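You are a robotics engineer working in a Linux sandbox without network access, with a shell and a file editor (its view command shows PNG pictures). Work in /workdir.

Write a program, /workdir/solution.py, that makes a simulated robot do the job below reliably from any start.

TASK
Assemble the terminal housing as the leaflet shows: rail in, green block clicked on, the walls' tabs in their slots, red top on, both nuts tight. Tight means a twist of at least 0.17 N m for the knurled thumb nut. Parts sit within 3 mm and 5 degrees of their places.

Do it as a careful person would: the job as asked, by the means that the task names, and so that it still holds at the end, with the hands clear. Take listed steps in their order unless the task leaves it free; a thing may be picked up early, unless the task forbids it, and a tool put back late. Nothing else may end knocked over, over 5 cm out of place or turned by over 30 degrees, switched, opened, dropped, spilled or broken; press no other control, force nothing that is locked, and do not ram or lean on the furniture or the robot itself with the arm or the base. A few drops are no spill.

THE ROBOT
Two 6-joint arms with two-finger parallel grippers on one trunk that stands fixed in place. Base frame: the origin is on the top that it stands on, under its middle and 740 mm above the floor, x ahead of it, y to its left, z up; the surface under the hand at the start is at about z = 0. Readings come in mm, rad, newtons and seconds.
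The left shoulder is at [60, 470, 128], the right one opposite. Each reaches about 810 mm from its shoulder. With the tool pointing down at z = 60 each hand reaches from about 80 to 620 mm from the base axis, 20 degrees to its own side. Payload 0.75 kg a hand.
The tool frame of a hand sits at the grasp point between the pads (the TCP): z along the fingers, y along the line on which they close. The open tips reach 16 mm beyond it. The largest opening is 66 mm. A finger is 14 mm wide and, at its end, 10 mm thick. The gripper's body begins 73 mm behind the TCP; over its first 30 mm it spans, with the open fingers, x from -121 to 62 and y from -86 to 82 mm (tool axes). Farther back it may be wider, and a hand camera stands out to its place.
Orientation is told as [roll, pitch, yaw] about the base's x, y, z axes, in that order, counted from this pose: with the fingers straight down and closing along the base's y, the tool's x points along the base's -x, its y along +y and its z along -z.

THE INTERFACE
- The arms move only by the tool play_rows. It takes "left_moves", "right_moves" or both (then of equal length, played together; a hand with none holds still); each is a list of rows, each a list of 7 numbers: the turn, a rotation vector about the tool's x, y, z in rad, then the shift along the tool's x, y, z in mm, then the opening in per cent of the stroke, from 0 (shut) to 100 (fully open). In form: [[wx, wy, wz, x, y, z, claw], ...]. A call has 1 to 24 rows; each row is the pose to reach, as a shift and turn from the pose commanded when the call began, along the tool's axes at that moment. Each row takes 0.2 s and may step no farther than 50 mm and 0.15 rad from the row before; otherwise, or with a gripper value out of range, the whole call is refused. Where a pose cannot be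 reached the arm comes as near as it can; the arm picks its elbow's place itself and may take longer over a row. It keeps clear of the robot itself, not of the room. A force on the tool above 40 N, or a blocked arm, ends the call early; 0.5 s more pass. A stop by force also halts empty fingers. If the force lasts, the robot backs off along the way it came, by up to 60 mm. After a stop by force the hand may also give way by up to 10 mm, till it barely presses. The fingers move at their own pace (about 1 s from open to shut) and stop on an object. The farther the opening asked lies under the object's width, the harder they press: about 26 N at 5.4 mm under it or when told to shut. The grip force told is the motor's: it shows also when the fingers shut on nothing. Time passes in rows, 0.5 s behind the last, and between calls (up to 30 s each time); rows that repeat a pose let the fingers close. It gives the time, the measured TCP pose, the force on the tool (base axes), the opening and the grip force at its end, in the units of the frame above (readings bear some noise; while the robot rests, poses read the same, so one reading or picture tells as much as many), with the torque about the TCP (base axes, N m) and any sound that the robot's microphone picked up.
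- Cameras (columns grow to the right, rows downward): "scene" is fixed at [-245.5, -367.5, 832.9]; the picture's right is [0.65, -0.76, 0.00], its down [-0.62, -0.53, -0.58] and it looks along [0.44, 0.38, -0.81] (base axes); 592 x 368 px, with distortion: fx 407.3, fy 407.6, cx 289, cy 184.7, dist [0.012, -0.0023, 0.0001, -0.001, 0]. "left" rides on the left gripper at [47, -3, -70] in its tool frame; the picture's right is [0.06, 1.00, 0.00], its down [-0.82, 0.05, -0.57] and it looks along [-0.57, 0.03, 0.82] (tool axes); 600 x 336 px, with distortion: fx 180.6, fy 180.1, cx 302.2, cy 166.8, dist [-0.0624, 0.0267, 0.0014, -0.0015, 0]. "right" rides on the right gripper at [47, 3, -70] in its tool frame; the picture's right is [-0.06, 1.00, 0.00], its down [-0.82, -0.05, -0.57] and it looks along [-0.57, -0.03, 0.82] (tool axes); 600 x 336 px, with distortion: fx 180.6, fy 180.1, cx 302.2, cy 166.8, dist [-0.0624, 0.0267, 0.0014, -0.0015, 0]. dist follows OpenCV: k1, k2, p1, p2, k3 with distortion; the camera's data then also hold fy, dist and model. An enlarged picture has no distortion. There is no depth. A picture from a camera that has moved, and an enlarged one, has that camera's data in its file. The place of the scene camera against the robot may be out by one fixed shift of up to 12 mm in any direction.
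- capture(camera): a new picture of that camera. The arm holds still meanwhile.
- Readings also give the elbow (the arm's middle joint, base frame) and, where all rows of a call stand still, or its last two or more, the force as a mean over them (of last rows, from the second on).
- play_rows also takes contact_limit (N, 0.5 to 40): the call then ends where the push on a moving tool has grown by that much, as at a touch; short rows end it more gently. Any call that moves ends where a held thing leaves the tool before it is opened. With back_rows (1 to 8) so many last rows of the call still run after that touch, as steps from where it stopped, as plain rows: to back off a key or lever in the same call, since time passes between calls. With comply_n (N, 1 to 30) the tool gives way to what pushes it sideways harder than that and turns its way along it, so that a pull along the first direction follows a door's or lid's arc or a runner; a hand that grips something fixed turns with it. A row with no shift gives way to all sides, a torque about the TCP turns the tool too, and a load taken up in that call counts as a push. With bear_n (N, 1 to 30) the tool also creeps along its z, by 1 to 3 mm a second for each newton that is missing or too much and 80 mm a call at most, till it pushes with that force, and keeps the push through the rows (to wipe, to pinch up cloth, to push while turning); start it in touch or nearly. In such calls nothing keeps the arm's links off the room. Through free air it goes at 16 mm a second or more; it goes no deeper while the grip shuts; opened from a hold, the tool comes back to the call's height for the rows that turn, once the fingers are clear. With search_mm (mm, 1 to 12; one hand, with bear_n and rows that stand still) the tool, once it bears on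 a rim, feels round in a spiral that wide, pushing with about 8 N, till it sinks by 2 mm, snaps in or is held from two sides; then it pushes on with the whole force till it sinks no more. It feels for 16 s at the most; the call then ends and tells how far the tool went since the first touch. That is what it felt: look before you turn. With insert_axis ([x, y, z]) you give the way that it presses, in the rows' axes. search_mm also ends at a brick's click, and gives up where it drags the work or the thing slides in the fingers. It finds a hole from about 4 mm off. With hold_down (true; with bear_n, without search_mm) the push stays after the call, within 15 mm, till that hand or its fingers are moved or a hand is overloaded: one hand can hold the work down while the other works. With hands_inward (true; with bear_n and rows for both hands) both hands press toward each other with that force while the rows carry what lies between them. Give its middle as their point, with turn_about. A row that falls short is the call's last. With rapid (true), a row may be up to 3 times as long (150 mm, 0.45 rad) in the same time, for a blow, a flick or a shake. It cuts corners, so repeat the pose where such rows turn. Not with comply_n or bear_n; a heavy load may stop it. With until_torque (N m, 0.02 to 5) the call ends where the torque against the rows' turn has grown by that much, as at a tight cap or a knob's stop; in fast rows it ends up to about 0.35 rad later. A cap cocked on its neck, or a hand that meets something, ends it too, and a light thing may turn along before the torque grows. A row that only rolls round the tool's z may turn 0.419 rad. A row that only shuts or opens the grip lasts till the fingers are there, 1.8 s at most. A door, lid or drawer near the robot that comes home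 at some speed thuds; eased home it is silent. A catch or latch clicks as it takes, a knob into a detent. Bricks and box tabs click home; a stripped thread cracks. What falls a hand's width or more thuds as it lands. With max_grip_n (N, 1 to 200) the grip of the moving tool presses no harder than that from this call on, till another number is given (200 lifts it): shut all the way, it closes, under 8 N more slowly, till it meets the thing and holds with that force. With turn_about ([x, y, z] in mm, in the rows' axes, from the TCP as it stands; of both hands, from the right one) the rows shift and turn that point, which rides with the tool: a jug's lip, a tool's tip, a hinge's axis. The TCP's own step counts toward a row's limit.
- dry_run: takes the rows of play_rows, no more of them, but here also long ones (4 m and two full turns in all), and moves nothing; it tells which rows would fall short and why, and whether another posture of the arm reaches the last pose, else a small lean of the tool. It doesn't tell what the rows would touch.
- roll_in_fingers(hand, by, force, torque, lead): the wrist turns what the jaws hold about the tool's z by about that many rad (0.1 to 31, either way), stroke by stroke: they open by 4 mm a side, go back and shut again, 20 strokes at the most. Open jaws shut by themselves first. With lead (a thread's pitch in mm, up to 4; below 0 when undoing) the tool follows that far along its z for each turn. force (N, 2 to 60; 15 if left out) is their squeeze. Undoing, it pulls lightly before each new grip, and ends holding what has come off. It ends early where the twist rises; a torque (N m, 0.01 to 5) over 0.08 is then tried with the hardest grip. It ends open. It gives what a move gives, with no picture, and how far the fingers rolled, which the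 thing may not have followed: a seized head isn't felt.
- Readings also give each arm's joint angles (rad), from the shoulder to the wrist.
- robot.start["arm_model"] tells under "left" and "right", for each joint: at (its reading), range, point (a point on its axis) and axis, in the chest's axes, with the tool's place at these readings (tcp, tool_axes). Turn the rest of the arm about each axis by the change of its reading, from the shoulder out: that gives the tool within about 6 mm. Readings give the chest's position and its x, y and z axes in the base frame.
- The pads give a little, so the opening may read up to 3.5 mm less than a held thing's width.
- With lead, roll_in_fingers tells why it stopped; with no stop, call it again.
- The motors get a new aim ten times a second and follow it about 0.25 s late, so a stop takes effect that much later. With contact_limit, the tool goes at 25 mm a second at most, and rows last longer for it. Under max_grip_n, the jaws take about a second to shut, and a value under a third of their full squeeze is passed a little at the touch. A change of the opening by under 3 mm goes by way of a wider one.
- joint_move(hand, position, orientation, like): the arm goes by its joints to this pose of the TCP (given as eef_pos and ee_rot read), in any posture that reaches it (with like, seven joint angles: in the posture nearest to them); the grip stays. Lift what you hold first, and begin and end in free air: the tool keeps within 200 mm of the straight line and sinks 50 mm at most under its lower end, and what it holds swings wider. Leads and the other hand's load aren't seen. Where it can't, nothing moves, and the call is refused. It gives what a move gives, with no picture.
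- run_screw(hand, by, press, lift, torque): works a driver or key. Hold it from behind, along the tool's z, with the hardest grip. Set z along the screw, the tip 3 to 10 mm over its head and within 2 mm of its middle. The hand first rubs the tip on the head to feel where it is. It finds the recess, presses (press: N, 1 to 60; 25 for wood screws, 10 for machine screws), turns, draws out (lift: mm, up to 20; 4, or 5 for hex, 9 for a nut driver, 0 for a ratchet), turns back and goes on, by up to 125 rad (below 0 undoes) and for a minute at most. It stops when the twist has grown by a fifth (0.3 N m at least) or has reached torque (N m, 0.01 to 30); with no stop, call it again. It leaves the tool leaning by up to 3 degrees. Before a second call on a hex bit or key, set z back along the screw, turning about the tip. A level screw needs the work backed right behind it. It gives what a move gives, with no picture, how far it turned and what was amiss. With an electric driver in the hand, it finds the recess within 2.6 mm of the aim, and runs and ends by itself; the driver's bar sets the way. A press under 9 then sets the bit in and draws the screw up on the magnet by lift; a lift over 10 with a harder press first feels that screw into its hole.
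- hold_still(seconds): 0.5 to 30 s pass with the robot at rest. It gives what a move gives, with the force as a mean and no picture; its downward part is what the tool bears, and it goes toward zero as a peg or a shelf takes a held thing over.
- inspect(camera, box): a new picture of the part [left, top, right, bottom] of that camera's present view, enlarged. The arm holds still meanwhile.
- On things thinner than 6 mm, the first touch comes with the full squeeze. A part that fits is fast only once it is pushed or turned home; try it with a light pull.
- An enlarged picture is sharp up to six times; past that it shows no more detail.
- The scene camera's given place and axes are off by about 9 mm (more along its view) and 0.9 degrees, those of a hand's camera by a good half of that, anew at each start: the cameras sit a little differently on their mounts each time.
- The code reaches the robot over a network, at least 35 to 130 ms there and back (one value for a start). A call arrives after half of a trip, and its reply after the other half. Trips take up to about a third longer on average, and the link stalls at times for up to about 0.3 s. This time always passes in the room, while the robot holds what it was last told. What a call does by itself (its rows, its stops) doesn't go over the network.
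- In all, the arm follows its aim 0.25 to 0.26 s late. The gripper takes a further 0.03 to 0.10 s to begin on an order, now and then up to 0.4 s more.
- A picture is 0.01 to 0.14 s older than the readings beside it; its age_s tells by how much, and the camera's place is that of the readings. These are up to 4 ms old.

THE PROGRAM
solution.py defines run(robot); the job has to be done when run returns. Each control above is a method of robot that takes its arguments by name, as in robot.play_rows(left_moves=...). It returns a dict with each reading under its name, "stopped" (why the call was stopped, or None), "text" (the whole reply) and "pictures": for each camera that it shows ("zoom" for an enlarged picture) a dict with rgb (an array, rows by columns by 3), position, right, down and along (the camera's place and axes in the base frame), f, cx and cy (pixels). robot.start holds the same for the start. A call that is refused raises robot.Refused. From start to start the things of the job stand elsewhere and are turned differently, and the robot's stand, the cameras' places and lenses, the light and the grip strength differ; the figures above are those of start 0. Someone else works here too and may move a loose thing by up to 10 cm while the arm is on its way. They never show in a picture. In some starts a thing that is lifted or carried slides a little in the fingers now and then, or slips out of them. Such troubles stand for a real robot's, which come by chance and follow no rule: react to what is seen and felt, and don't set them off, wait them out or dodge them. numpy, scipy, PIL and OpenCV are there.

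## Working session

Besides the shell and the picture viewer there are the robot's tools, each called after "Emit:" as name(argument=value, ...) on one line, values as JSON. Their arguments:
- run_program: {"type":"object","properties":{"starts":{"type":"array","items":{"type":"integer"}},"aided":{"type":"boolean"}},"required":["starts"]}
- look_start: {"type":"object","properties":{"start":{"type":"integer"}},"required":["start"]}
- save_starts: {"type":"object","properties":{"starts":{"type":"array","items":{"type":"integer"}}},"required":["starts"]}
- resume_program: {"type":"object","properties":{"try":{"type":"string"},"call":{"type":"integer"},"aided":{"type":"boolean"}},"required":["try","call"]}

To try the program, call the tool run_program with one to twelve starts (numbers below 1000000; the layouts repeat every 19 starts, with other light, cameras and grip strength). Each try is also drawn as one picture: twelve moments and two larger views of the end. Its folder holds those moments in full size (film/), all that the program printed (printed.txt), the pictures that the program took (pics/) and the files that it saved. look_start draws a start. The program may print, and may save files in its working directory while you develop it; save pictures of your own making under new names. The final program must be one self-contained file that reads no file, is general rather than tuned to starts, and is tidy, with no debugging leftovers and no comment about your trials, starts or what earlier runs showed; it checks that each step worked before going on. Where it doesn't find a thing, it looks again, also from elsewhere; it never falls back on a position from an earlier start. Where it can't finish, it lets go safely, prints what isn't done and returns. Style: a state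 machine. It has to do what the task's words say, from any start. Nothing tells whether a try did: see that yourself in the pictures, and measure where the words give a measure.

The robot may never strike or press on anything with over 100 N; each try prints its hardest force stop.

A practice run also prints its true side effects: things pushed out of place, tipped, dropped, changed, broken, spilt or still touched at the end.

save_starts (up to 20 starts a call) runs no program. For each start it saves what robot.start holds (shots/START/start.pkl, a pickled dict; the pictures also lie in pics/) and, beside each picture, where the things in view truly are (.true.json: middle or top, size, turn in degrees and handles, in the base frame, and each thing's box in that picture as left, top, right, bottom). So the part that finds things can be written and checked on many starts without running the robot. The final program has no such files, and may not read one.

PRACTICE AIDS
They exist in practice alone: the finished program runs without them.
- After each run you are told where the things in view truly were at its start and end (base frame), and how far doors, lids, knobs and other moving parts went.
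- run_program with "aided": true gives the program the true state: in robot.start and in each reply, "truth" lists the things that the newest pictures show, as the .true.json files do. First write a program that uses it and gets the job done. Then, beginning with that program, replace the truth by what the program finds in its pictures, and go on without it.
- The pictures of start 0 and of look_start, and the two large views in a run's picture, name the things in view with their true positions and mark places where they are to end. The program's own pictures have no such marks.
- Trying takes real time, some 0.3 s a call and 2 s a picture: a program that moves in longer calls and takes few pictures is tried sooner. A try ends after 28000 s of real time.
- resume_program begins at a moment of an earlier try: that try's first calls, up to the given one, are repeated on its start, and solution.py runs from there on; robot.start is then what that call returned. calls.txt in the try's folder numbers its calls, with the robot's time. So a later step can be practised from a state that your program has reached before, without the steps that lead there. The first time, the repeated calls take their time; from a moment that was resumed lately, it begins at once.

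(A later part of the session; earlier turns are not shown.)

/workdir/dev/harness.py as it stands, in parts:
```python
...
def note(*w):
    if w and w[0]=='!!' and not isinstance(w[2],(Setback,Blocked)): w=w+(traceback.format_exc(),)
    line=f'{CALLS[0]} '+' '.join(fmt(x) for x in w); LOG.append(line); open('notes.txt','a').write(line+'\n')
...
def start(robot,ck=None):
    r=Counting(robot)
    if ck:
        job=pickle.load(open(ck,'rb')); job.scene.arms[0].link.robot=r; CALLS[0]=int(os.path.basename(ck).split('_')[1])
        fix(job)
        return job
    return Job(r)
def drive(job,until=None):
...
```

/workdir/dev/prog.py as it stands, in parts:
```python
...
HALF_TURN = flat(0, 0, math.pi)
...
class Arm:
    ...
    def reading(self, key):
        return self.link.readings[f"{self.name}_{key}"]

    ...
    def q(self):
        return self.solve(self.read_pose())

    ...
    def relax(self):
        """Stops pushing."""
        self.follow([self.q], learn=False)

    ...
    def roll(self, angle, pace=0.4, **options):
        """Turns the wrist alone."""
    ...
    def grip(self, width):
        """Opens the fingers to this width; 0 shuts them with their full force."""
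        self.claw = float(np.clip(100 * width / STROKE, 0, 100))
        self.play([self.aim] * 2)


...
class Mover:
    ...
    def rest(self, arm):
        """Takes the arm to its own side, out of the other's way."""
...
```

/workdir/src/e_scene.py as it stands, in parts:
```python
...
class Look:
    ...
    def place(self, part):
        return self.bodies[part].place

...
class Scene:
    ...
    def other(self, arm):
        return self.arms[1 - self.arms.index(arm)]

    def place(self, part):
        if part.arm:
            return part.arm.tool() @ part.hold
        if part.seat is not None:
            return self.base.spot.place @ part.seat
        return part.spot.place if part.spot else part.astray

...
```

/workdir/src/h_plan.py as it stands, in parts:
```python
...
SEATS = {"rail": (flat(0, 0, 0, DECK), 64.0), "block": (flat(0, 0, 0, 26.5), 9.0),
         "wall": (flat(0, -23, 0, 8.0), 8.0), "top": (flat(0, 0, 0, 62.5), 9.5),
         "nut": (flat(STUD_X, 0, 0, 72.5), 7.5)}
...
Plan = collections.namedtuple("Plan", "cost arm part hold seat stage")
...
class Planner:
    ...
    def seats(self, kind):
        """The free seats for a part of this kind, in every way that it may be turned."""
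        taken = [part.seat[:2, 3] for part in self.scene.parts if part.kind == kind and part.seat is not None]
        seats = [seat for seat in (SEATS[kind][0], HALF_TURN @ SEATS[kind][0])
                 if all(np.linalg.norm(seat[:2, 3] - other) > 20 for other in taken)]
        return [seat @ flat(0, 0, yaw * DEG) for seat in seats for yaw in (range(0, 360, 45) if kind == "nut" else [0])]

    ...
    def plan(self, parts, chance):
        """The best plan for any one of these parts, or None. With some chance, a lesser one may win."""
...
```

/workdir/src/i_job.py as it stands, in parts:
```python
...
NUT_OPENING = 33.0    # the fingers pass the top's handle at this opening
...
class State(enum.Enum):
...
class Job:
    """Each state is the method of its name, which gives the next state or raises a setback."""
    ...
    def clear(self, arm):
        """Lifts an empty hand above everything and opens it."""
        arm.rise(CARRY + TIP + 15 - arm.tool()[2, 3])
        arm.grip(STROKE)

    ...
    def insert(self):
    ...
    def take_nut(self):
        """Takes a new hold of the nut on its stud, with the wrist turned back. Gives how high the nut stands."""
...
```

View /workdir/runs/034_start125/film.png

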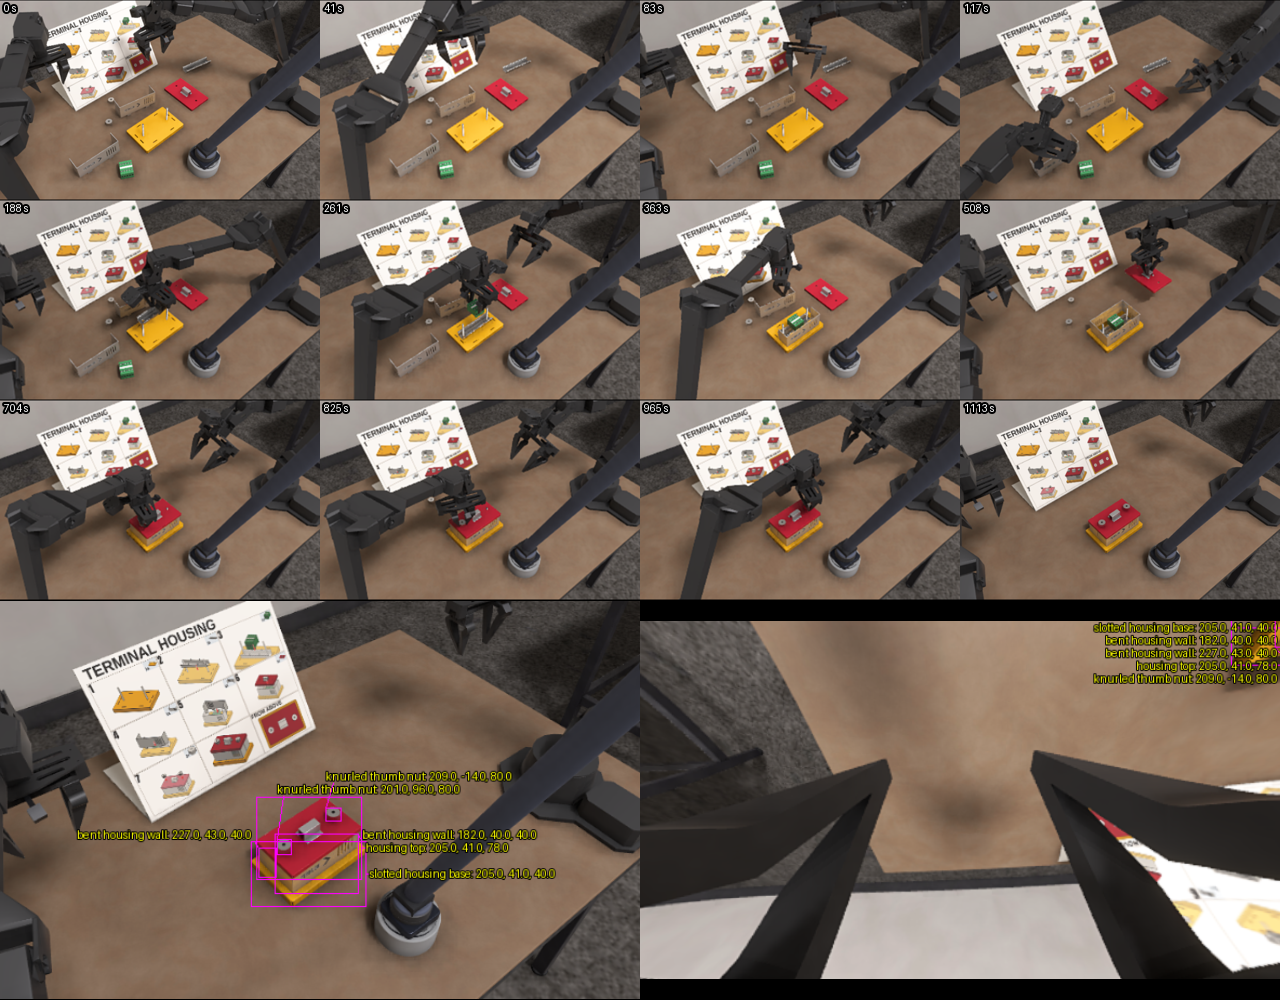

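```bash
cd /workdir && ls runs/034_start125 runs/034_start125/film && cat runs/034_start125/printed.txt && grep -c . runs/034_start125/calls.txt && tail -3 runs/034_start125/calls.txt | cut -c1-300; ls tmp/*.py | tr '\n' ' '
```

```text
runs/034_start125:
calls.txt
film
film.png
pics
printed.txt
solution.py

runs/034_start125/film:
00_0s.png
01_41s.png
02_83s.png
03_117s.png
04_188s.png
05_261s.png
06_363s.png
07_508s.png
08_704s.png
09_825s.png
10_965s.png
11_1113s.png
FETCH: the wall is not where it was
A nut is turned with 0.26 N m.
A nut is turned with 0.33 N m.
The housing is assembled and both nuts are tight.
621
619 1100.8 s inspect
620 1108.1 s play_rows
621 1112.7 s play_rows
tmp/an.py tmp/c1.py tmp/c2.py tmp/c3.py tmp/d1.py tmp/dg.py tmp/dg2.py tmp/dg3.py tmp/dg4.py tmp/dg5.py tmp/e1.py tmp/e2.py tmp/e3.py tmp/e30.py tmp/e31.py tmp/e32.py tmp/e33.py tmp/e4.py tmp/e5.py tmp/e6.py tmp/e7.py tmp/ed.py tmp/f1.py tmp/fr.py tmp/fr2.py tmp/fr3.py tmp/g1.py tmp/g2.py tmp/g3.py tmp/gap.py tmp/geo.py tmp/lay.py tmp/lint.py tmp/m.py tmp/mont.py tmp/n1.py tmp/n2.py tmp/n3.py tmp/n4.py tmp/n5.py tmp/n6.py tmp/p.py tmp/p1.py tmp/p2.py tmp/p3.py tmp/rel.py tmp/rl.py tmp/s1.py tmp/shapes_p.py tmp/sim.py tmp/slides.py tmp/sum.py tmp/t1.py tmp/v1.py tmp/v2.py tmp/v3.py tmp/v4.py tmp/v5.py tmp/v6.py tmp/w1.py tmp/w2.py tmp/w3.py tmp/w4.py 
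```

```bash
cd /workdir && cat > tmp/chk.py <<'E'
import re,sys,math,numpy as np
WANT={'top hat rail':((0,0),26),'terminal block':((0,0),42),'bent housing wall':((0,22.7),40),'housing top':((0,0),78),'knurled thumb nut':((55,0),80)}
for line in open(sys.argv[1]):
    if not line.strip(): continue
    name,line=line.split(' ',1)
    th=[(m[0].strip(),np.array(eval(m[1])),float(m[2])) for m in re.findall(r'([a-z ]+?) middle (\[.*?\]), turned (\S+) degrees',line)]
    _,b,by=th[0]; c,s=math.cos(math.radians(by)),math.sin(math.radians(by)); w=0;wa=0;n=0
    for k,p,y in th[1:]:
        if k not in WANT: continue
        d=p-b; loc=np.abs([c*d[0]+s*d[1],-s*d[0]+c*d[1]]); e=np.linalg.norm([*(loc-WANT[k][0]),p[2]-WANT[k][1]])
        a=0 if 'nut' in k else abs((y-by+90)%180-90); w=max(w,e); wa=max(wa,a); n+=1
    print(name,'parts listed',n,'worst mm %.1f deg %.0f'%(w,wa))
E
cat > tmp/end034.txt <<'E'
125 slotted housing base middle [205.0, 41.0, 40.0], turned -86.0 degrees; top hat rail middle [205.0, 40.0, 26.0], turned 94.0 degrees; bent housing wall middle [182.0, 40.0, 40.0], turned -86.0 degrees; bent housing wall middle [227.0, 43.0, 40.0], turned 94.0 degrees; housing top middle [205.0, 41.0, 78.0], turned -86.0 degrees; knurled thumb nut middle [201.0, 96.0, 80.0], turned -5.0 degrees; knurled thumb nut middle [209.0, -14.0, 80.0], turned -10.0 degrees
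126 slotted housing base middle [275.0, 18.0, 40.0], turned -78.0 degrees; top hat rail middle [275.0, 18.0, 26.0], turned 102.0 degrees; bent housing wall middle [298.0, 23.0, 40.0], turned 102.0 degrees; bent housing wall middle [253.0, 13.0, 40.0], turned -78.0 degrees; housing top middle [275.0, 18.0, 78.0], turned -78.0 degrees; terminal block middle [275.0, 18.0, 42.0], turned 102.0 degrees; knurled thumb nut middle [264.0, 72.0, 80.0], turned 177.0 degrees; knurled thumb nut middle [287.0, -36.0, 80.0], turned 27.0 degrees
127 slotted housing base middle [362.0, 112.0, 40.0], turned -105.0 degrees; top hat rail middle [361.0, 112.0, 26.0], turned -104.0 degrees; bent housing wall middle [340.0, 119.0, 40.0], turned -105.0 degrees; bent housing wall middle [383.0, 107.0, 40.0], turned 75.0 degrees; housing top middle [361.0, 114.0, 78.0], turned 75.0 degrees; terminal block middle [361.0, 112.0, 42.0], turned -104.0 degrees; knurled thumb nut middle [376.0, 166.0, 80.0], turned 17.0 degrees; knurled thumb nut middle [348.0, 59.0, 80.0], turned 156.0 degrees
128 slotted housing base middle [247.0, 28.0, 40.0], turned -86.0 degrees; top hat rail middle [247.0, 29.0, 26.0], turned 94.0 degrees; bent housing wall middle [269.0, 30.0, 40.0], turned 94.0 degrees; bent housing wall middle [224.0, 27.0, 40.0], turned -85.0 degrees; housing top middle [247.0, 27.0, 78.0], turned -85.0 degrees; terminal block middle [247.0, 29.0, 42.0], turned 94.0 degrees; knurled thumb nut middle [243.0, 83.0, 80.0], turned 172.0 degrees; knurled thumb nut middle [251.0, -27.0, 80.0], turned 127.0 degrees
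129 slotted housing base middle [236.0, 11.0, 40.0], turned 133.0 degrees; top hat rail middle [236.0, 10.0, 26.0], turned 133.0 degrees; bent housing wall middle [253.0, 27.0, 40.0], turned 134.0 degrees; bent housing wall middle [220.0, -4.0, 40.0], turned -47.0 degrees; housing top middle [236.0, 10.0, 78.0], turned 133.0 degrees; terminal block middle [236.0, 10.0, 42.0], turned 133.0 degrees; knurled thumb nut middle [199.0, 51.0, 80.0], turned -31.0 degrees; knurled thumb nut middle [274.0, -29.0, 80.0], turned 99.0 degrees
130 slotted housing base middle [326.0, 124.0, 40.0], turned 140.0 degrees; top hat rail middle [325.0, 125.0, 26.0], turned -40.0 degrees; bent housing wall middle [340.0, 141.0, 40.0], turned 140.0 degrees; bent housing wall middle [311.0, 107.0, 40.0], turned -40.0 degrees; housing top middle [325.0, 125.0, 78.0], turned 140.0 degrees; terminal block middle [325.0, 125.0, 42.0], turned -40.0 degrees; knurled thumb nut middle [368.0, 88.0, 80.0], turned -2.0 degrees; knurled thumb nut middle [284.0, 159.0, 80.0], turned 64.0 degrees
131 slotted housing base middle [193.0, 3.0, 40.0], turned -89.0 degrees; top hat rail middle [192.0, 3.0, 26.0], turned -89.0 degrees; bent housing wall middle [215.0, 4.0, 40.0], turned 91.0 degrees; bent housing wall middle [170.0, 3.0, 40.0], turned -89.0 degrees; housing top middle [193.0, 3.0, 78.0], turned -89.0 degrees; terminal block middle [192.0, 3.0, 42.0], turned -89.0 degrees; knurled thumb nut middle [194.0, -52.0, 80.0], turned -149.0 degrees; knurled thumb nut middle [192.0, 58.0, 80.0], turned -50.0 degrees
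132 slotted housing base middle [226.0, 25.0, 40.0], turned -98.0 degrees; top hat rail middle [226.0, 26.0, 26.0], turned -98.0 degrees; bent housing wall middle [248.0, 23.0, 40.0], turned 82.0 degrees; bent housing wall middle [203.0, 29.0, 40.0], turned -98.0 degrees; housing top middle [226.0, 25.0, 78.0], turned 82.0 degrees; terminal block middle [226.0, 26.0, 42.0], turned -98.0 degrees; knurled thumb nut middle [234.0, 80.0, 80.0], turned -47.0 degrees; knurled thumb nut middle [218.0, -29.0, 80.0], turned 42.0 degrees
133 slotted housing base middle [230.0, -8.0, 40.0], turned -88.0 degrees; top hat rail middle [230.0, -9.0, 26.0], turned -88.0 degrees; bent housing wall middle [207.0, -8.0, 40.0], turned -88.0 degrees; bent housing wall middle [252.0, -7.0, 40.0], turned 92.0 degrees; housing top middle [230.0, -8.0, 78.0], turned -88.0 degrees; terminal block middle [230.0, -9.0, 42.0], turned -88.0 degrees; knurled thumb nut middle [232.0, -63.0, 80.0], turned 17.0 degrees; knurled thumb nut middle [228.0, 47.0, 80.0], turned 22.0 degrees
134 slotted housing base middle [203.0, 7.0, 40.0], turned -71.0 degrees; top hat rail middle [203.0, 8.0, 26.0], turned -71.0 degrees; bent housing wall middle [224.0, 15.0, 40.0], turned 109.0 degrees; bent housing wall middle [181.0, 0.0, 40.0], turned -71.0 degrees; housing top middle [202.0, 6.0, 78.0], turned 109.0 degrees; terminal block middle [203.0, 8.0, 42.0], turned -71.0 degrees; knurled thumb nut middle [221.0, -45.0, 80.0], turned -106.0 degrees; knurled thumb nut middle [185.0, 59.0, 80.0], turned 21.0 degrees
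E
python3 tmp/chk.py tmp/end034.txt; cat dev/harness.py
```

```text
125 parts listed 6 worst mm 1.0 deg 0
126 parts listed 7 worst mm 0.8 deg 0
127 parts listed 7 worst mm 2.2 deg 1
128 parts listed 7 worst mm 1.0 deg 1
129 parts listed 7 worst mm 1.0 deg 1
130 parts listed 7 worst mm 1.4 deg 0
131 parts listed 7 worst mm 1.0 deg 0
132 parts listed 7 worst mm 1.3 deg 0
133 parts listed 7 worst mm 1.0 deg 0
134 parts listed 7 worst mm 1.4 deg 0
import pickle,os,sys,json,time,traceback,numpy as np,cv2
import prog
from prog import *
np.set_printoptions(precision=1,suppress=True,linewidth=220)
CALLS=[0]
class Counting:
    def __init__(s,r): s._r=r; s.start=r.start; s.Refused=r.Refused
    def __getattr__(s,n):
        f=getattr(s._r,n)
        def g(**k):
            CALLS[0]+=1; r=f(**k)
            if 'truth' in r and r['truth']: TRUTH[0]=r['truth']
            return r
        return g
TRUTH=[None]
def fmt(w):
    if isinstance(w,(float,np.floating)): return '%.2f'%w
    if isinstance(w,(list,tuple)): return '['+' '.join(fmt(x) for x in w)+']'
    if isinstance(w,np.ndarray): return '['+' '.join('%.1f'%x for x in w.ravel())+']'
    return str(w)
LOG=[]
def note(*w):
    if w and w[0]=='!!' and not isinstance(w[2],(Setback,Blocked)): w=w+(traceback.format_exc(),)
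    line=f'{CALLS[0]} '+' '.join(fmt(x) for x in w); LOG.append(line); open('notes.txt','a').write(line+'\n')
prog.note=note
def keep(look,wanted):
    if wanted: draw(look,f'look_{CALLS[0]:03d}.jpg')
prog.keep=keep
prog.Link.__getstate__=lambda s:{'readings':{k:v for k,v in s.readings.items() if k!='pictures'},'sounds':s.sounds}
def draw(look,name):
    ims=[]
    for pic in look.fit.pictures:
        im=cv2.resize(np.clip(pic.rgb,0,255).astype(np.uint8)[:,:,::-1],None,fx=1.5,fy=1.5,interpolation=cv2.INTER_CUBIC)
        for b in look.fit.bodies:
            if not any(p is pic and x is b for p,x in look.fit.pairs): continue
            E=look.fit.edges(pic,b)
            if not len(E.pixel): continue
            o,c=E.match(pic,2.5)
            for u,oo,cc in zip(E.pixel,o,c):
                cv2.circle(im,tuple(int(x) for x in np.round(((u+.5)*1.5-.5)*16)),14,(0,255,0) if abs(oo)<1 and cc>.3 else (255,0,255),-1,cv2.LINE_AA,4)
        ims.append(im)
    cv2.imwrite(name,np.hstack(ims))
def checkpoint(job):
    look=job.__dict__.pop('look',None)
    if look: draw(look,f'look_{CALLS[0]:03d}.jpg')
    pickle.dump(job,open(f'ck_{CALLS[0]:03d}_{job.state.name}.pkl','wb'))
def start(robot,ck=None):
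    r=Counting(robot)
    if ck:
        job=pickle.load(open(ck,'rb')); job.scene.arms[0].link.robot=r; CALLS[0]=int(os.path.basename(ck).split('_')[1])
        fix(job)
        return job
    return Job(r)
def drive(job,until=None):
    try:
        while job.state is not State.DONE:
            job.step(); checkpoint(job)
            p=job.plan
            note('==',job.state.name,*( (p.part.kind,p.arm.name,p.cost,'stage' if p.seat is None else '') if p and job.state is State.FETCH else ()))
            if until and until(job): break
    except Exception:
        note(traceback.format_exc())
        if 'look' in job.__dict__: draw(job.look,f'look_{CALLS[0]:03d}.jpg')

_follow=Arm.follow
def follow(s,path,learn=True):
    s._q0=s.q; s._n=len(path); return _follow(s,path,learn)
_learn=Arm.learn
def learn(s,goal,way):
    open('moves.txt','a').write(json.dumps([s.name,s._n,s._q0.tolist(),goal.tolist(),s.q.tolist(),np.array(way,float).tolist(),s.aim_for(goal,way).tolist(),s.sag(goal).tolist()])+'\n'); _learn(s,goal,way)
Arm.follow=follow; Arm.learn=learn
def fix(job):
    for p in job.scene.parts:
        p.__dict__.pop('shape',None); p.__dict__.setdefault('lie',p.kind)
def keep(look,wanted):
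    if wanted is None: pickle.dump(look,open(f'ident_{CALLS[0]:03d}.pkl','wb'))
    elif wanted: draw(look,f'look_{CALLS[0]:03d}.jpg')
prog.keep=keep
```

```bash
cd /workdir && cat > dev/tight.py <<'E'
from harness import *
def nut_yaw(job,part):
    sc=job.scene; arm=sc.other(job.plan.arm)
    r=job.link.robot.inspect(camera=arm.name,box=[150,0,450,168])
    p=sc.place(part)[:3,3]
    T=[t for t in (r.get('truth') or []) if 'nut' in json.dumps(t)]
    return T,p
def run(robot):
    job=start(robot); drive(job)
    for part in [p for p in job.scene.parts if p.kind=='nut']:
        job.plan=Plan(0,job.scene.arms[0],part,None,min(job.planner.seats('nut') or [SEATS['nut'][0],HALF_TURN@SEATS['nut'][0]],key=lambda s:np.linalg.norm(s[:2,3]-part.seat[:2,3])),None)
        job.take_nut(); arm=job.plan.arm
        fr=np.median(arm.idle_twists or [0.12])
        T,p=nut_yaw(job,part); note('T0',p,json.dumps(T))
        for k in range(9):
            arm.roll(0.015); tw=arm.twist
            T,p=nut_yaw(job,part)
            note('TT fwd',k,'%.3f'%arm.q[5],'twist %.3f less friction %.3f'%(tw,tw-fr),[ {a:b for a,b in t.items() if 'turn' in a or 'yaw' in a} for t in T])
            if tw-fr>0.33: break
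        arm.relax(); arm.grip(NUT_OPENING); job.clear(arm)
    for arm in job.scene.arms: job.mover.rest(arm)
E
cat > solution.py <<'E'
import sys; sys.path.insert(0,'/workdir/dev')
from tight import run
E
```

```text
(no output)
```

Emit:
run_program(starts=[131,125], aided=true)

```text
start 131: the program crashed; ended at 1050 s after 556 calls; force stops 0; side effects: none; picture: runs/035_start131/film.png
truly, at the start (base frame, mm): slotted housing base middle [193.0, 2.0, 40.0], turned -88.0 degrees; top hat rail middle [230.0, -245.0, 10.0], turned 161.0 degrees; bent housing wall middle [94.0, 209.0, 32.0], turned 140.0 degrees; bent housing wall middle [301.0, 197.0, 32.0], turned -167.0 degrees; housing top middle [28.0, -189.0, 15.0], turned -171.0 degrees; terminal block middle [203.0, -126.0, 16.0], turned 179.0 degrees; knurled thumb nut middle [373.0, 126.0, 8.0], turned 102.0 degrees; knurled thumb nut middle [360.0, 67.0, 8.0], turned -171.0 degrees; housing leaflet middle [508.0, -87.0, 133.0], turned -91.0 degrees
truly, at the end (base frame, mm): slotted housing base middle [194.0, 2.0, 40.0], turned -88.0 degrees; top hat rail middle [194.0, 1.0, 26.0], turned -89.0 degrees; bent housing wall middle [217.0, 3.0, 40.0], turned 92.0 degrees; bent housing wall middle [171.0, 1.0, 40.0], turned -89.0 degrees; housing top middle [194.0, 2.0, 78.0], turned -88.0 degrees; terminal block middle [194.0, 1.0, 42.0], turned -88.0 degrees; knurled thumb nut middle [193.0, 57.0, 80.0], turned -147.0 degrees; knurled thumb nut middle [196.0, -53.0, 80.0], turned -29.0 degrees; housing leaflet middle [508.0, -87.0, 133.0], turned -91.0 degrees
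FETCH: stopped in row 10 (left hand): the held thing left the tool; the commanded pose is now the measured one
The nut slipped from the left hand.
A nut is turned with 0.26 N m.
A nut is turned with 0.25 N m.
The housing is assembled and both nuts are tight.
Traceback (most recent call last):
  File "/workdir/dev/tight.py", line 12, in run
    job.take_nut(); arm=job.plan.arm
    ~~~~~~~~~~~~^^
  File "/workdir/dev/prog.py", line 2343, in take_nut
    self.watch()
    ~~~~~~~~~~^^
  File "/workdir/dev/prog.py", line 2200, in watch
    views = self.planner.watch_poses(self.plan)
  File "/workdir/dev/prog.py", line 1925, in watch_poses
    tool = place @ inv(plan.hold)
                   ~~~^^^^^^^^^^^
  File "/workdir/dev/prog.py", line 60, in inv
    return pose(-T[:3, :3].T @ T[:3, 3], T[:3, :3].T)
                 ~^^^^^^^^
TypeError: 'NoneType' object is not subscriptable

start 125: the program crashed; ended at 1101 s after 592 calls; force stops 0; side effects: none; picture: runs/035_start125/film.png
truly, at the start (base frame, mm): slotted housing base middle [202.0, 40.0, 40.0], turned -86.0 degrees; top hat rail middle [376.0, -324.0, 10.0], turned 86.0 degrees; bent housing wall middle [217.0, 265.0, 32.0], turned -86.0 degrees; bent housing wall middle [334.0, 34.0, 32.0], turned -95.0 degrees; housing top middle [271.0, -167.0, 15.0], turned -176.0 degrees; terminal block middle [124.0, 212.0, 16.0], turned -114.0 degrees; knurled thumb nut middle [326.0, 157.0, 8.0], turned -116.0 degrees; knurled thumb nut middle [415.0, 94.0, 8.0], turned -137.0 degrees; housing leaflet middle [565.0, 27.0, 133.0], turned -85.0 degrees
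truly, at the end (base frame, mm): slotted housing base middle [206.0, 38.0, 40.0], turned -86.0 degrees; top hat rail middle [205.0, 39.0, 26.0], turned 94.0 degrees; bent housing wall middle [183.0, 36.0, 40.0], turned -86.0 degrees; bent housing wall middle [228.0, 40.0, 40.0], turned 94.0 degrees; housing top middle [205.0, 38.0, 78.0], turned -86.0 degrees; knurled thumb nut middle [202.0, 93.0, 80.0], turned 3.0 degrees; knurled thumb nut middle [210.0, -17.0, 80.0], turned -22.0 degrees; housing leaflet middle [565.0, 27.0, 133.0], turned -85.0 degrees
FETCH: the wall is not where it was
A nut is turned with 0.27 N m.
A nut is turned with 0.23 N m.
The housing is assembled and both nuts are tight.
Traceback (most recent call last):
  File "/workdir/dev/tight.py", line 12, in run
    job.take_nut(); arm=job.plan.arm
    ~~~~~~~~~~~~^^
  File "/workdir/dev/prog.py", line 2343, in take_nut
    self.watch()
    ~~~~~~~~~~^^
  File "/workdir/dev/prog.py", line 2200, in watch
    views = self.planner.watch_poses(self.plan)
  File "/workdir/dev/prog.py", line 1925, in watch_poses
    tool = place @ inv(plan.hold)
                   ~~~^^^^^^^^^^^
  File "/workdir/dev/prog.py", line 60, in inv
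    return pose(-T[:3, :3].T @ T[:3, 3], T[:3, :3].T)
                 ~^^^^^^^^
TypeError: 'NoneType' object is not subscriptable
```

```bash
cd /workdir && ls runs/035_start131/ck_*DONE* runs/035_start125/ck_*DONE*; tail -2 runs/035_start131/calls.txt; sed -i 's/^def run(robot):/def test(robot,ck):/; s/job=start(robot); drive(job)/job=start(robot,ck)/; s/Plan(0,job.scene.arms\[0\],part,None,/Plan(0,job.scene.arms[0],part,next(job.planner.holds("nut"))[0],/' dev/tight.py && cat > solution.py <<E
import sys; sys.path.insert(0,'/workdir/dev')
from tight import test
def run(robot): test(robot,'/workdir/$(ls runs/035_start131/ck_*DONE*)')
E
cat solution.py
```

```text
runs/035_start125/ck_589_DONE.pkl
runs/035_start131/ck_554_DONE.pkl
555 1048.3 s play_rows
556 1050.1 s play_rows
import sys; sys.path.insert(0,'/workdir/dev')
from tight import test
def run(robot): test(robot,'/workdir/runs/035_start131/ck_554_DONE.pkl')
```

Emit:
resume_program(try="035_start131", call=554, aided=true)

```text
start 131: the program crashed; ended at 1047 s after 7 calls; force stops 2, the hardest at 49 N; side effects: none; picture: runs/036_start131/film.png
truly, at the start (base frame, mm): slotted housing base middle [193.0, 2.0, 40.0], turned -88.0 degrees; top hat rail middle [230.0, -245.0, 10.0], turned 161.0 degrees; bent housing wall middle [94.0, 209.0, 32.0], turned 140.0 degrees; bent housing wall middle [301.0, 197.0, 32.0], turned -167.0 degrees; housing top middle [28.0, -189.0, 15.0], turned -171.0 degrees; terminal block middle [203.0, -126.0, 16.0], turned 179.0 degrees; knurled thumb nut middle [373.0, 126.0, 8.0], turned 102.0 degrees; knurled thumb nut middle [360.0, 67.0, 8.0], turned -171.0 degrees; housing leaflet middle [508.0, -87.0, 133.0], turned -91.0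 degrees
truly, at the end (base frame, mm): slotted housing base middle [194.0, 4.0, 40.0], turned -89.0 degrees; top hat rail middle [193.0, 3.0, 26.0], turned -88.0 degrees; bent housing wall middle [216.0, 5.0, 40.0], turned 92.0 degrees; bent housing wall middle [171.0, 4.0, 40.0], turned -89.0 degrees; housing top middle [194.0, 5.0, 78.0], turned -89.0 degrees; terminal block middle [193.0, 3.0, 42.0], turned -88.0 degrees; knurled thumb nut middle [373.0, 126.0, 8.0], turned 102.0 degrees; knurled thumb nut middle [392.0, 87.0, 8.0], turned 54.0 degrees; housing leaflet middle [508.0, -87.0, 133.0], turned -91.0 degrees
Traceback (most recent call last):
  File "solution.py", line 3, in run
    def run(robot): test(robot,'/workdir/runs/035_start131/ck_554_DONE.pkl')
                    ~~~~^^^^^^^^^^^^^^^^^^^^^^^^^^^^^^^^^^^^^^^^^^^^^^^^^^^^
  File "/workdir/dev/tight.py", line 12, in test
    job.take_nut(); arm=job.plan.arm
    ~~~~~~~~~~~~^^
  File "/workdir/dev/prog.py", line 2348, in take_nut
    raise Setback("the nut does not show on its stud")
prog.Setback: the nut does not show on its stud
```

```bash
cd /workdir && sed -i 's/^def test(robot,ck):/def run(robot):/; s/job=start(robot,ck)/job=start(robot); drive(job)/' dev/tight.py && cat > solution.py <<'E'
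import sys; sys.path.insert(0,'/workdir/dev')
from tight import run
E
```

```text
(no output)
```

Emit:
run_program(starts=[129,134], aided=true)

```text
start 129: the program ran to its end; ended at 1093 s after 618 calls; force stops 0; side effects: none; picture: runs/037_start129/film.png
truly, at the start (base frame, mm): slotted housing base middle [237.0, 9.0, 40.0], turned 134.0 degrees; top hat rail middle [413.0, -433.0, 10.0], turned 69.0 degrees; bent housing wall middle [197.0, 270.0, 32.0], turned -22.0 degrees; bent housing wall middle [441.0, 329.0, 32.0], turned -13.0 degrees; housing top middle [175.0, -245.0, 15.0], turned -3.0 degrees; terminal block middle [314.0, -172.0, 16.0], turned 30.0 degrees; knurled thumb nut middle [371.0, 245.0, 8.0], turned -92.0 degrees; knurled thumb nut middle [471.0, 40.0, 8.0], turned 80.0 degrees; housing leaflet middle [675.0, 8.0, 133.0], turned -89.0 degrees
truly, at the end (base frame, mm): slotted housing base middle [237.0, 10.0, 40.0], turned 133.0 degrees; top hat rail middle [237.0, 9.0, 26.0], turned 133.0 degrees; bent housing wall middle [253.0, 26.0, 40.0], turned 134.0 degrees; bent housing wall middle [220.0, -6.0, 40.0], turned -47.0 degrees; housing top middle [238.0, 9.0, 78.0], turned 133.0 degrees; terminal block middle [237.0, 9.0, 42.0], turned 133.0 degrees; knurled thumb nut middle [199.0, 50.0, 80.0], turned -33.0 degrees; knurled thumb nut middle [274.0, -30.0, 80.0], turned 97.0 degrees
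A nut is turned with 0.30 N m.
A nut is turned with 0.33 N m.
The housing is assembled and both nuts are tight.

start 134: the program ran to its end; ended at 1109 s after 625 calls; force stops 0; side effects: none; picture: runs/037_start134/film.png
truly, at the start (base frame, mm): slotted housing base middle [203.0, 6.0, 40.0], turned -70.0 degrees; top hat rail middle [333.0, -182.0, 10.0], turned -118.0 degrees; bent housing wall middle [233.0, 267.0, 32.0], turned -121.0 degrees; bent housing wall middle [429.0, 322.0, 32.0], turned 30.0 degrees; housing top middle [150.0, -238.0, 15.0], turned 28.0 degrees; terminal block middle [389.0, 107.0, 16.0], turned -94.0 degrees; knurled thumb nut middle [426.0, -214.0, 8.0], turned -136.0 degrees; knurled thumb nut middle [326.0, 90.0, 8.0], turned -66.0 degrees; housing leaflet middle [571.0, 27.0, 133.0], turned -94.0 degrees
truly, at the end (base frame, mm): slotted housing base middle [203.0, 7.0, 40.0], turned -71.0 degrees; top hat rail middle [202.0, 8.0, 26.0], turned -71.0 degrees; bent housing wall middle [225.0, 14.0, 40.0], turned 109.0 degrees; bent housing wall middle [182.0, 0.0, 40.0], turned -71.0 degrees; housing top middle [203.0, 7.0, 78.0], turned 109.0 degrees; terminal block middle [202.0, 8.0, 42.0], turned -71.0 degrees; knurled thumb nut middle [221.0, -45.0, 80.0], turned -107.0 degrees; knurled thumb nut middle [185.0, 59.0, 80.0], turned 21.0 degrees
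A nut is turned with 0.28 N m.
A nut is turned with 0.33 N m.
The housing is assembled and both nuts are tight.
```

```bash
cd /workdir && for s in 129 134; do grep -h " T0 \| TT \| tighten" runs/037_start$s/notes.txt | cut -c1-330; done
```

```text
428 tighten 0.08 [0.26 0.26 0.30] 22.30
560 tighten 0.11 [0.22 0.27 0.33] 21.50
580 T0 [282.8 -30.1 72.8] [{"name": "knurled thumb nut", "centre": [199.0, 50.0, 80.0], "size": [24.0, 24.0, 15.0], "yaw": -30.0, "tilt": 0, "foot_top_z": [73.0, 88.0]}, {"name": "knurled thumb nut", "centre": [275.0, -30.0, 80.0], "size": [24.0, 24.0, 15.0], "yaw": 98.0, "tilt": 0, "foot_top_z": [73.0, 88.0]}]
582 TT fwd 0 -2.597 twist 0.344 less friction 0.256 [{'yaw': -30.0} {'yaw': 98.0}]
584 TT fwd 1 -2.585 twist 0.468 less friction 0.380 [{'yaw': -30.0} {'yaw': 98.0}]
602 T0 [206.6 50.1 72.9] [{"name": "knurled thumb nut", "centre": [199.0, 50.0, 80.0], "size": [24.0, 24.0, 15.0], "yaw": -31.0, "tilt": 0, "foot_top_z": [73.0, 88.0]}, {"name": "knurled thumb nut", "centre": [274.0, -30.0, 80.0], "size": [24.0, 24.0, 15.0], "yaw": 97.0, "tilt": 0, "foot_top_z": [73.0, 88.0]}]
604 TT fwd 0 -2.594 twist 0.272 less friction 0.210 [{'yaw': -31.0} {'yaw': 97.0}]
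606 TT fwd 1 -2.579 twist 0.359 less friction 0.296 [{'yaw': -32.0} {'yaw': 97.0}]
608 TT fwd 2 -2.563 twist 0.365 less friction 0.302 [{'yaw': -33.0} {'yaw': 97.0}]
610 TT fwd 3 -2.554 twist 0.420 less friction 0.358 [{'yaw': -33.0} {'yaw': 97.0}]
387 tighten 0.10 [0.12 0.14 0.13 0.11 0.15 0.18 0.20 0.21 0.21 0.23 0.28 0.27] 21.40
540 tighten 0.10 [0.22 0.24 0.33] 21.50
563 T0 [223.1 -44.9 72.7] [{"name": "knurled thumb nut", "centre": [221.0, -45.0, 80.0], "size": [24.0, 24.0, 15.0], "yaw": -105.0, "tilt": 0, "foot_top_z": [73.0, 88.0]}, {"name": "knurled thumb nut", "centre": [185.0, 59.0, 80.0], "size": [24.0, 24.0, 15.0], "yaw": 23.0, "tilt": 0, "foot_top_z": [73.0, 88.0]}]
565 TT fwd 0 -2.598 twist 0.297 less friction 0.217 [{'yaw': -105.0} {'yaw': 23.0}]
567 TT fwd 1 -2.586 twist 0.378 less friction 0.298 [{'yaw': -106.0} {'yaw': 23.0}]
569 TT fwd 2 -2.572 twist 0.318 less friction 0.238 [{'yaw': -106.0} {'yaw': 23.0}]
571 TT fwd 3 -2.554 twist 0.332 less friction 0.251 [{'yaw': -106.0} {'yaw': 23.0}]
573 TT fwd 4 -2.544 twist 0.371 less friction 0.291 [{'yaw': -106.0} {'yaw': 23.0}]
575 TT fwd 5 -2.525 twist 0.381 less friction 0.301 [{'yaw': -107.0} {'yaw': 23.0}]
577 TT fwd 6 -2.506 twist 0.272 less friction 0.192 [{'yaw': -107.0} {'yaw': 23.0}]
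579 TT fwd 7 -2.493 twist 0.340 less friction 0.260 [{'yaw': -107.0} {'yaw': 23.0}]
581 TT fwd 8 -2.477 twist 0.293 less friction 0.213 [{'yaw': -107.0} {'yaw': 23.0}]
599 T0 [188.5 59.6 72.9] [{"name": "knurled thumb nut", "centre": [221.0, -45.0, 80.0], "size": [24.0, 24.0, 15.0], "yaw": -107.0, "tilt": 0, "foot_top_z": [73.0, 88.0]}, {"name": "knurled thumb nut", "centre": [185.0, 59.0, 80.0], "size": [24.0, 24.0, 15.0], "yaw": 23.0, "tilt": 0, "foot_top_z": [73.0, 88.0]}]
601 TT fwd 0 -2.602 twist 0.118 less friction 0.039 [{'yaw': -107.0} {'yaw': 23.0}]
603 TT fwd 1 -2.589 twist 0.289 less friction 0.210 [{'yaw': -107.0} {'yaw': 23.0}]
605 TT fwd 2 -2.573 twist 0.272 less friction 0.193 [{'yaw': -107.0} {'yaw': 22.0}]
607 TT fwd 3 -2.558 twist 0.268 less friction 0.190 [{'yaw': -107.0} {'yaw': 22.0}]
609 TT fwd 4 -2.542 twist 0.252 less friction 0.173 [{'yaw': -107.0} {'yaw': 22.0}]
611 TT fwd 5 -2.526 twist 0.279 less friction 0.200 [{'yaw': -107.0} {'yaw': 22.0}]
613 TT fwd 6 -2.510 twist 0.232 less friction 0.153 [{'yaw': -107.0} {'yaw': 22.0}]
615 TT fwd 7 -2.497 twist 0.228 less friction 0.149 [{'yaw': -107.0} {'yaw': 21.0}]
617 TT fwd 8 -2.480 twist 0.242 less friction 0.163 [{'yaw': -107.0} {'yaw': 21.0}]
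```

```bash
cd /workdir && cat > dev/tight2.py <<'E'
from harness import *
def truth(job):
    sc=job.scene; arm=sc.other(job.plan.arm)
    T=job.link.robot.inspect(camera=arm.name,box=[150,0,450,168]).get('truth') or []
    p=(sc.base.spot.place@job.plan.seat)[:3,3]
    n=min([t for t in T if 'nut' in t['name']],key=lambda t:np.linalg.norm(np.array(t['centre'])-p),default={'yaw':None})
    b=next((t for t in T if 'base' in t['name']),{'yaw':None})
    return n['yaw'],b['yaw']
def log(job,tag):
    arm=job.plan.arm; fr=np.median(arm.idle_twists or [0.12])
    note('TT',tag,'wrist %.1f'%np.degrees(arm.q[5]),'twist %.3f fr %.3f'%(arm.twist,fr),'w',arm.width,'F',arm.reading('grasp_force'),'nut,base',*truth(job))
_turn=Job.turn_nut
def turn(s,angle,pace=0.4,**o):
    r=_turn(s,angle,pace,**o)
    if s.state is State.TIGHTEN: log(s,'t%.2f'%angle)
    return r
Job.turn_nut=turn
_tighten=Job.tighten
def tighten(s):
    st=_tighten(s)
    if st is State.RELEASE:
        arm=s.plan.arm; log(s,'STOP')
        for k in range(8):
            if arm.aim[5]<2.9: arm.roll(0.025); log(s,'more')
        for again in range(2):
            s.take_nut(); log(s,'regrip')
            for k in range(10): arm.roll(0.025); log(s,'again')
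        arm.roll(-0.05); log(s,'back')
        for k in range(16): arm.roll(-0.03); log(s,'back')
    return st
Job.tighten=tighten
def run(robot):
    drive(start(robot))
E
cat > solution.py <<'E'
import sys; sys.path.insert(0,'/workdir/dev')
from tight2 import run
E
```

```text
(no output)
```

Emit:
run_program(starts=[134,133], aided=true)

```text
start 134: the program ran to its end; ended at 1181 s after 834 calls; force stops 0; side effects: none; picture: runs/038_start134/film.png
truly, at the start (base frame, mm): slotted housing base middle [203.0, 6.0, 40.0], turned -70.0 degrees; top hat rail middle [333.0, -182.0, 10.0], turned -118.0 degrees; bent housing wall middle [233.0, 267.0, 32.0], turned -121.0 degrees; bent housing wall middle [429.0, 322.0, 32.0], turned 30.0 degrees; housing top middle [150.0, -238.0, 15.0], turned 28.0 degrees; terminal block middle [389.0, 107.0, 16.0], turned -94.0 degrees; knurled thumb nut middle [426.0, -214.0, 8.0], turned -136.0 degrees; knurled thumb nut middle [326.0, 90.0, 8.0], turned -66.0 degrees; housing leaflet middle [571.0, 27.0, 133.0], turned -94.0 degrees
truly, at the end (base frame, mm): slotted housing base middle [202.0, 5.0, 40.0], turned -72.0 degrees; top hat rail middle [201.0, 5.0, 26.0], turned -72.0 degrees; bent housing wall middle [224.0, 12.0, 39.0], turned 108.0 degrees; bent housing wall middle [180.0, -2.0, 40.0], turned -72.0 degrees; housing top middle [202.0, 4.0, 78.0], turned 108.0 degrees; terminal block middle [201.0, 5.0, 42.0], turned -72.0 degrees; knurled thumb nut middle [219.0, -47.0, 80.0], turned -112.0 degrees; knurled thumb nut middle [186.0, 57.0, 80.0], turned 32.0 degrees
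A nut is turned with 0.26 N m.
A nut is turned with 0.33 N m.
The housing is assembled and both nuts are tight.

start 133: the program ran to its end; ended at 1128 s after 852 calls; force stops 0; side effects: none; picture: runs/038_start133/film.png
truly, at the start (base frame, mm): slotted housing base middle [231.0, -4.0, 40.0], turned -88.0 degrees; top hat rail middle [231.0, -355.0, 10.0], turned 180.0 degrees; bent housing wall middle [242.0, 253.0, 32.0], turned -73.0 degrees; bent housing wall middle [340.0, 225.0, 32.0], turned 96.0 degrees; housing top middle [319.0, -222.0, 15.0], turned 178.0 degrees; terminal block middle [371.0, -60.0, 16.0], turned -147.0 degrees; knurled thumb nut middle [66.0, -220.0, 8.0], turned -99.0 degrees; knurled thumb nut middle [315.0, -141.0, 8.0], turned -92.0 degrees; housing leaflet middle [595.0, -59.0, 133.0], turned -93.0 degrees
truly, at the end (base frame, mm): slotted housing base middle [228.0, -12.0, 40.0], turned -88.0 degrees; top hat rail middle [228.0, -12.0, 26.0], turned -88.0 degrees; bent housing wall middle [205.0, -13.0, 40.0], turned -88.0 degrees; bent housing wall middle [250.0, -11.0, 40.0], turned 92.0 degrees; housing top middle [229.0, -12.0, 78.0], turned -88.0 degrees; terminal block middle [228.0, -12.0, 42.0], turned -88.0 degrees; knurled thumb nut middle [230.0, -67.0, 80.0], turned 26.0 degrees; knurled thumb nut middle [226.0, 43.0, 80.0], turned 76.0 degrees
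A nut is turned with 0.32 N m.
A nut is turned with 0.28 N m.
The housing is assembled and both nuts are tight.
```

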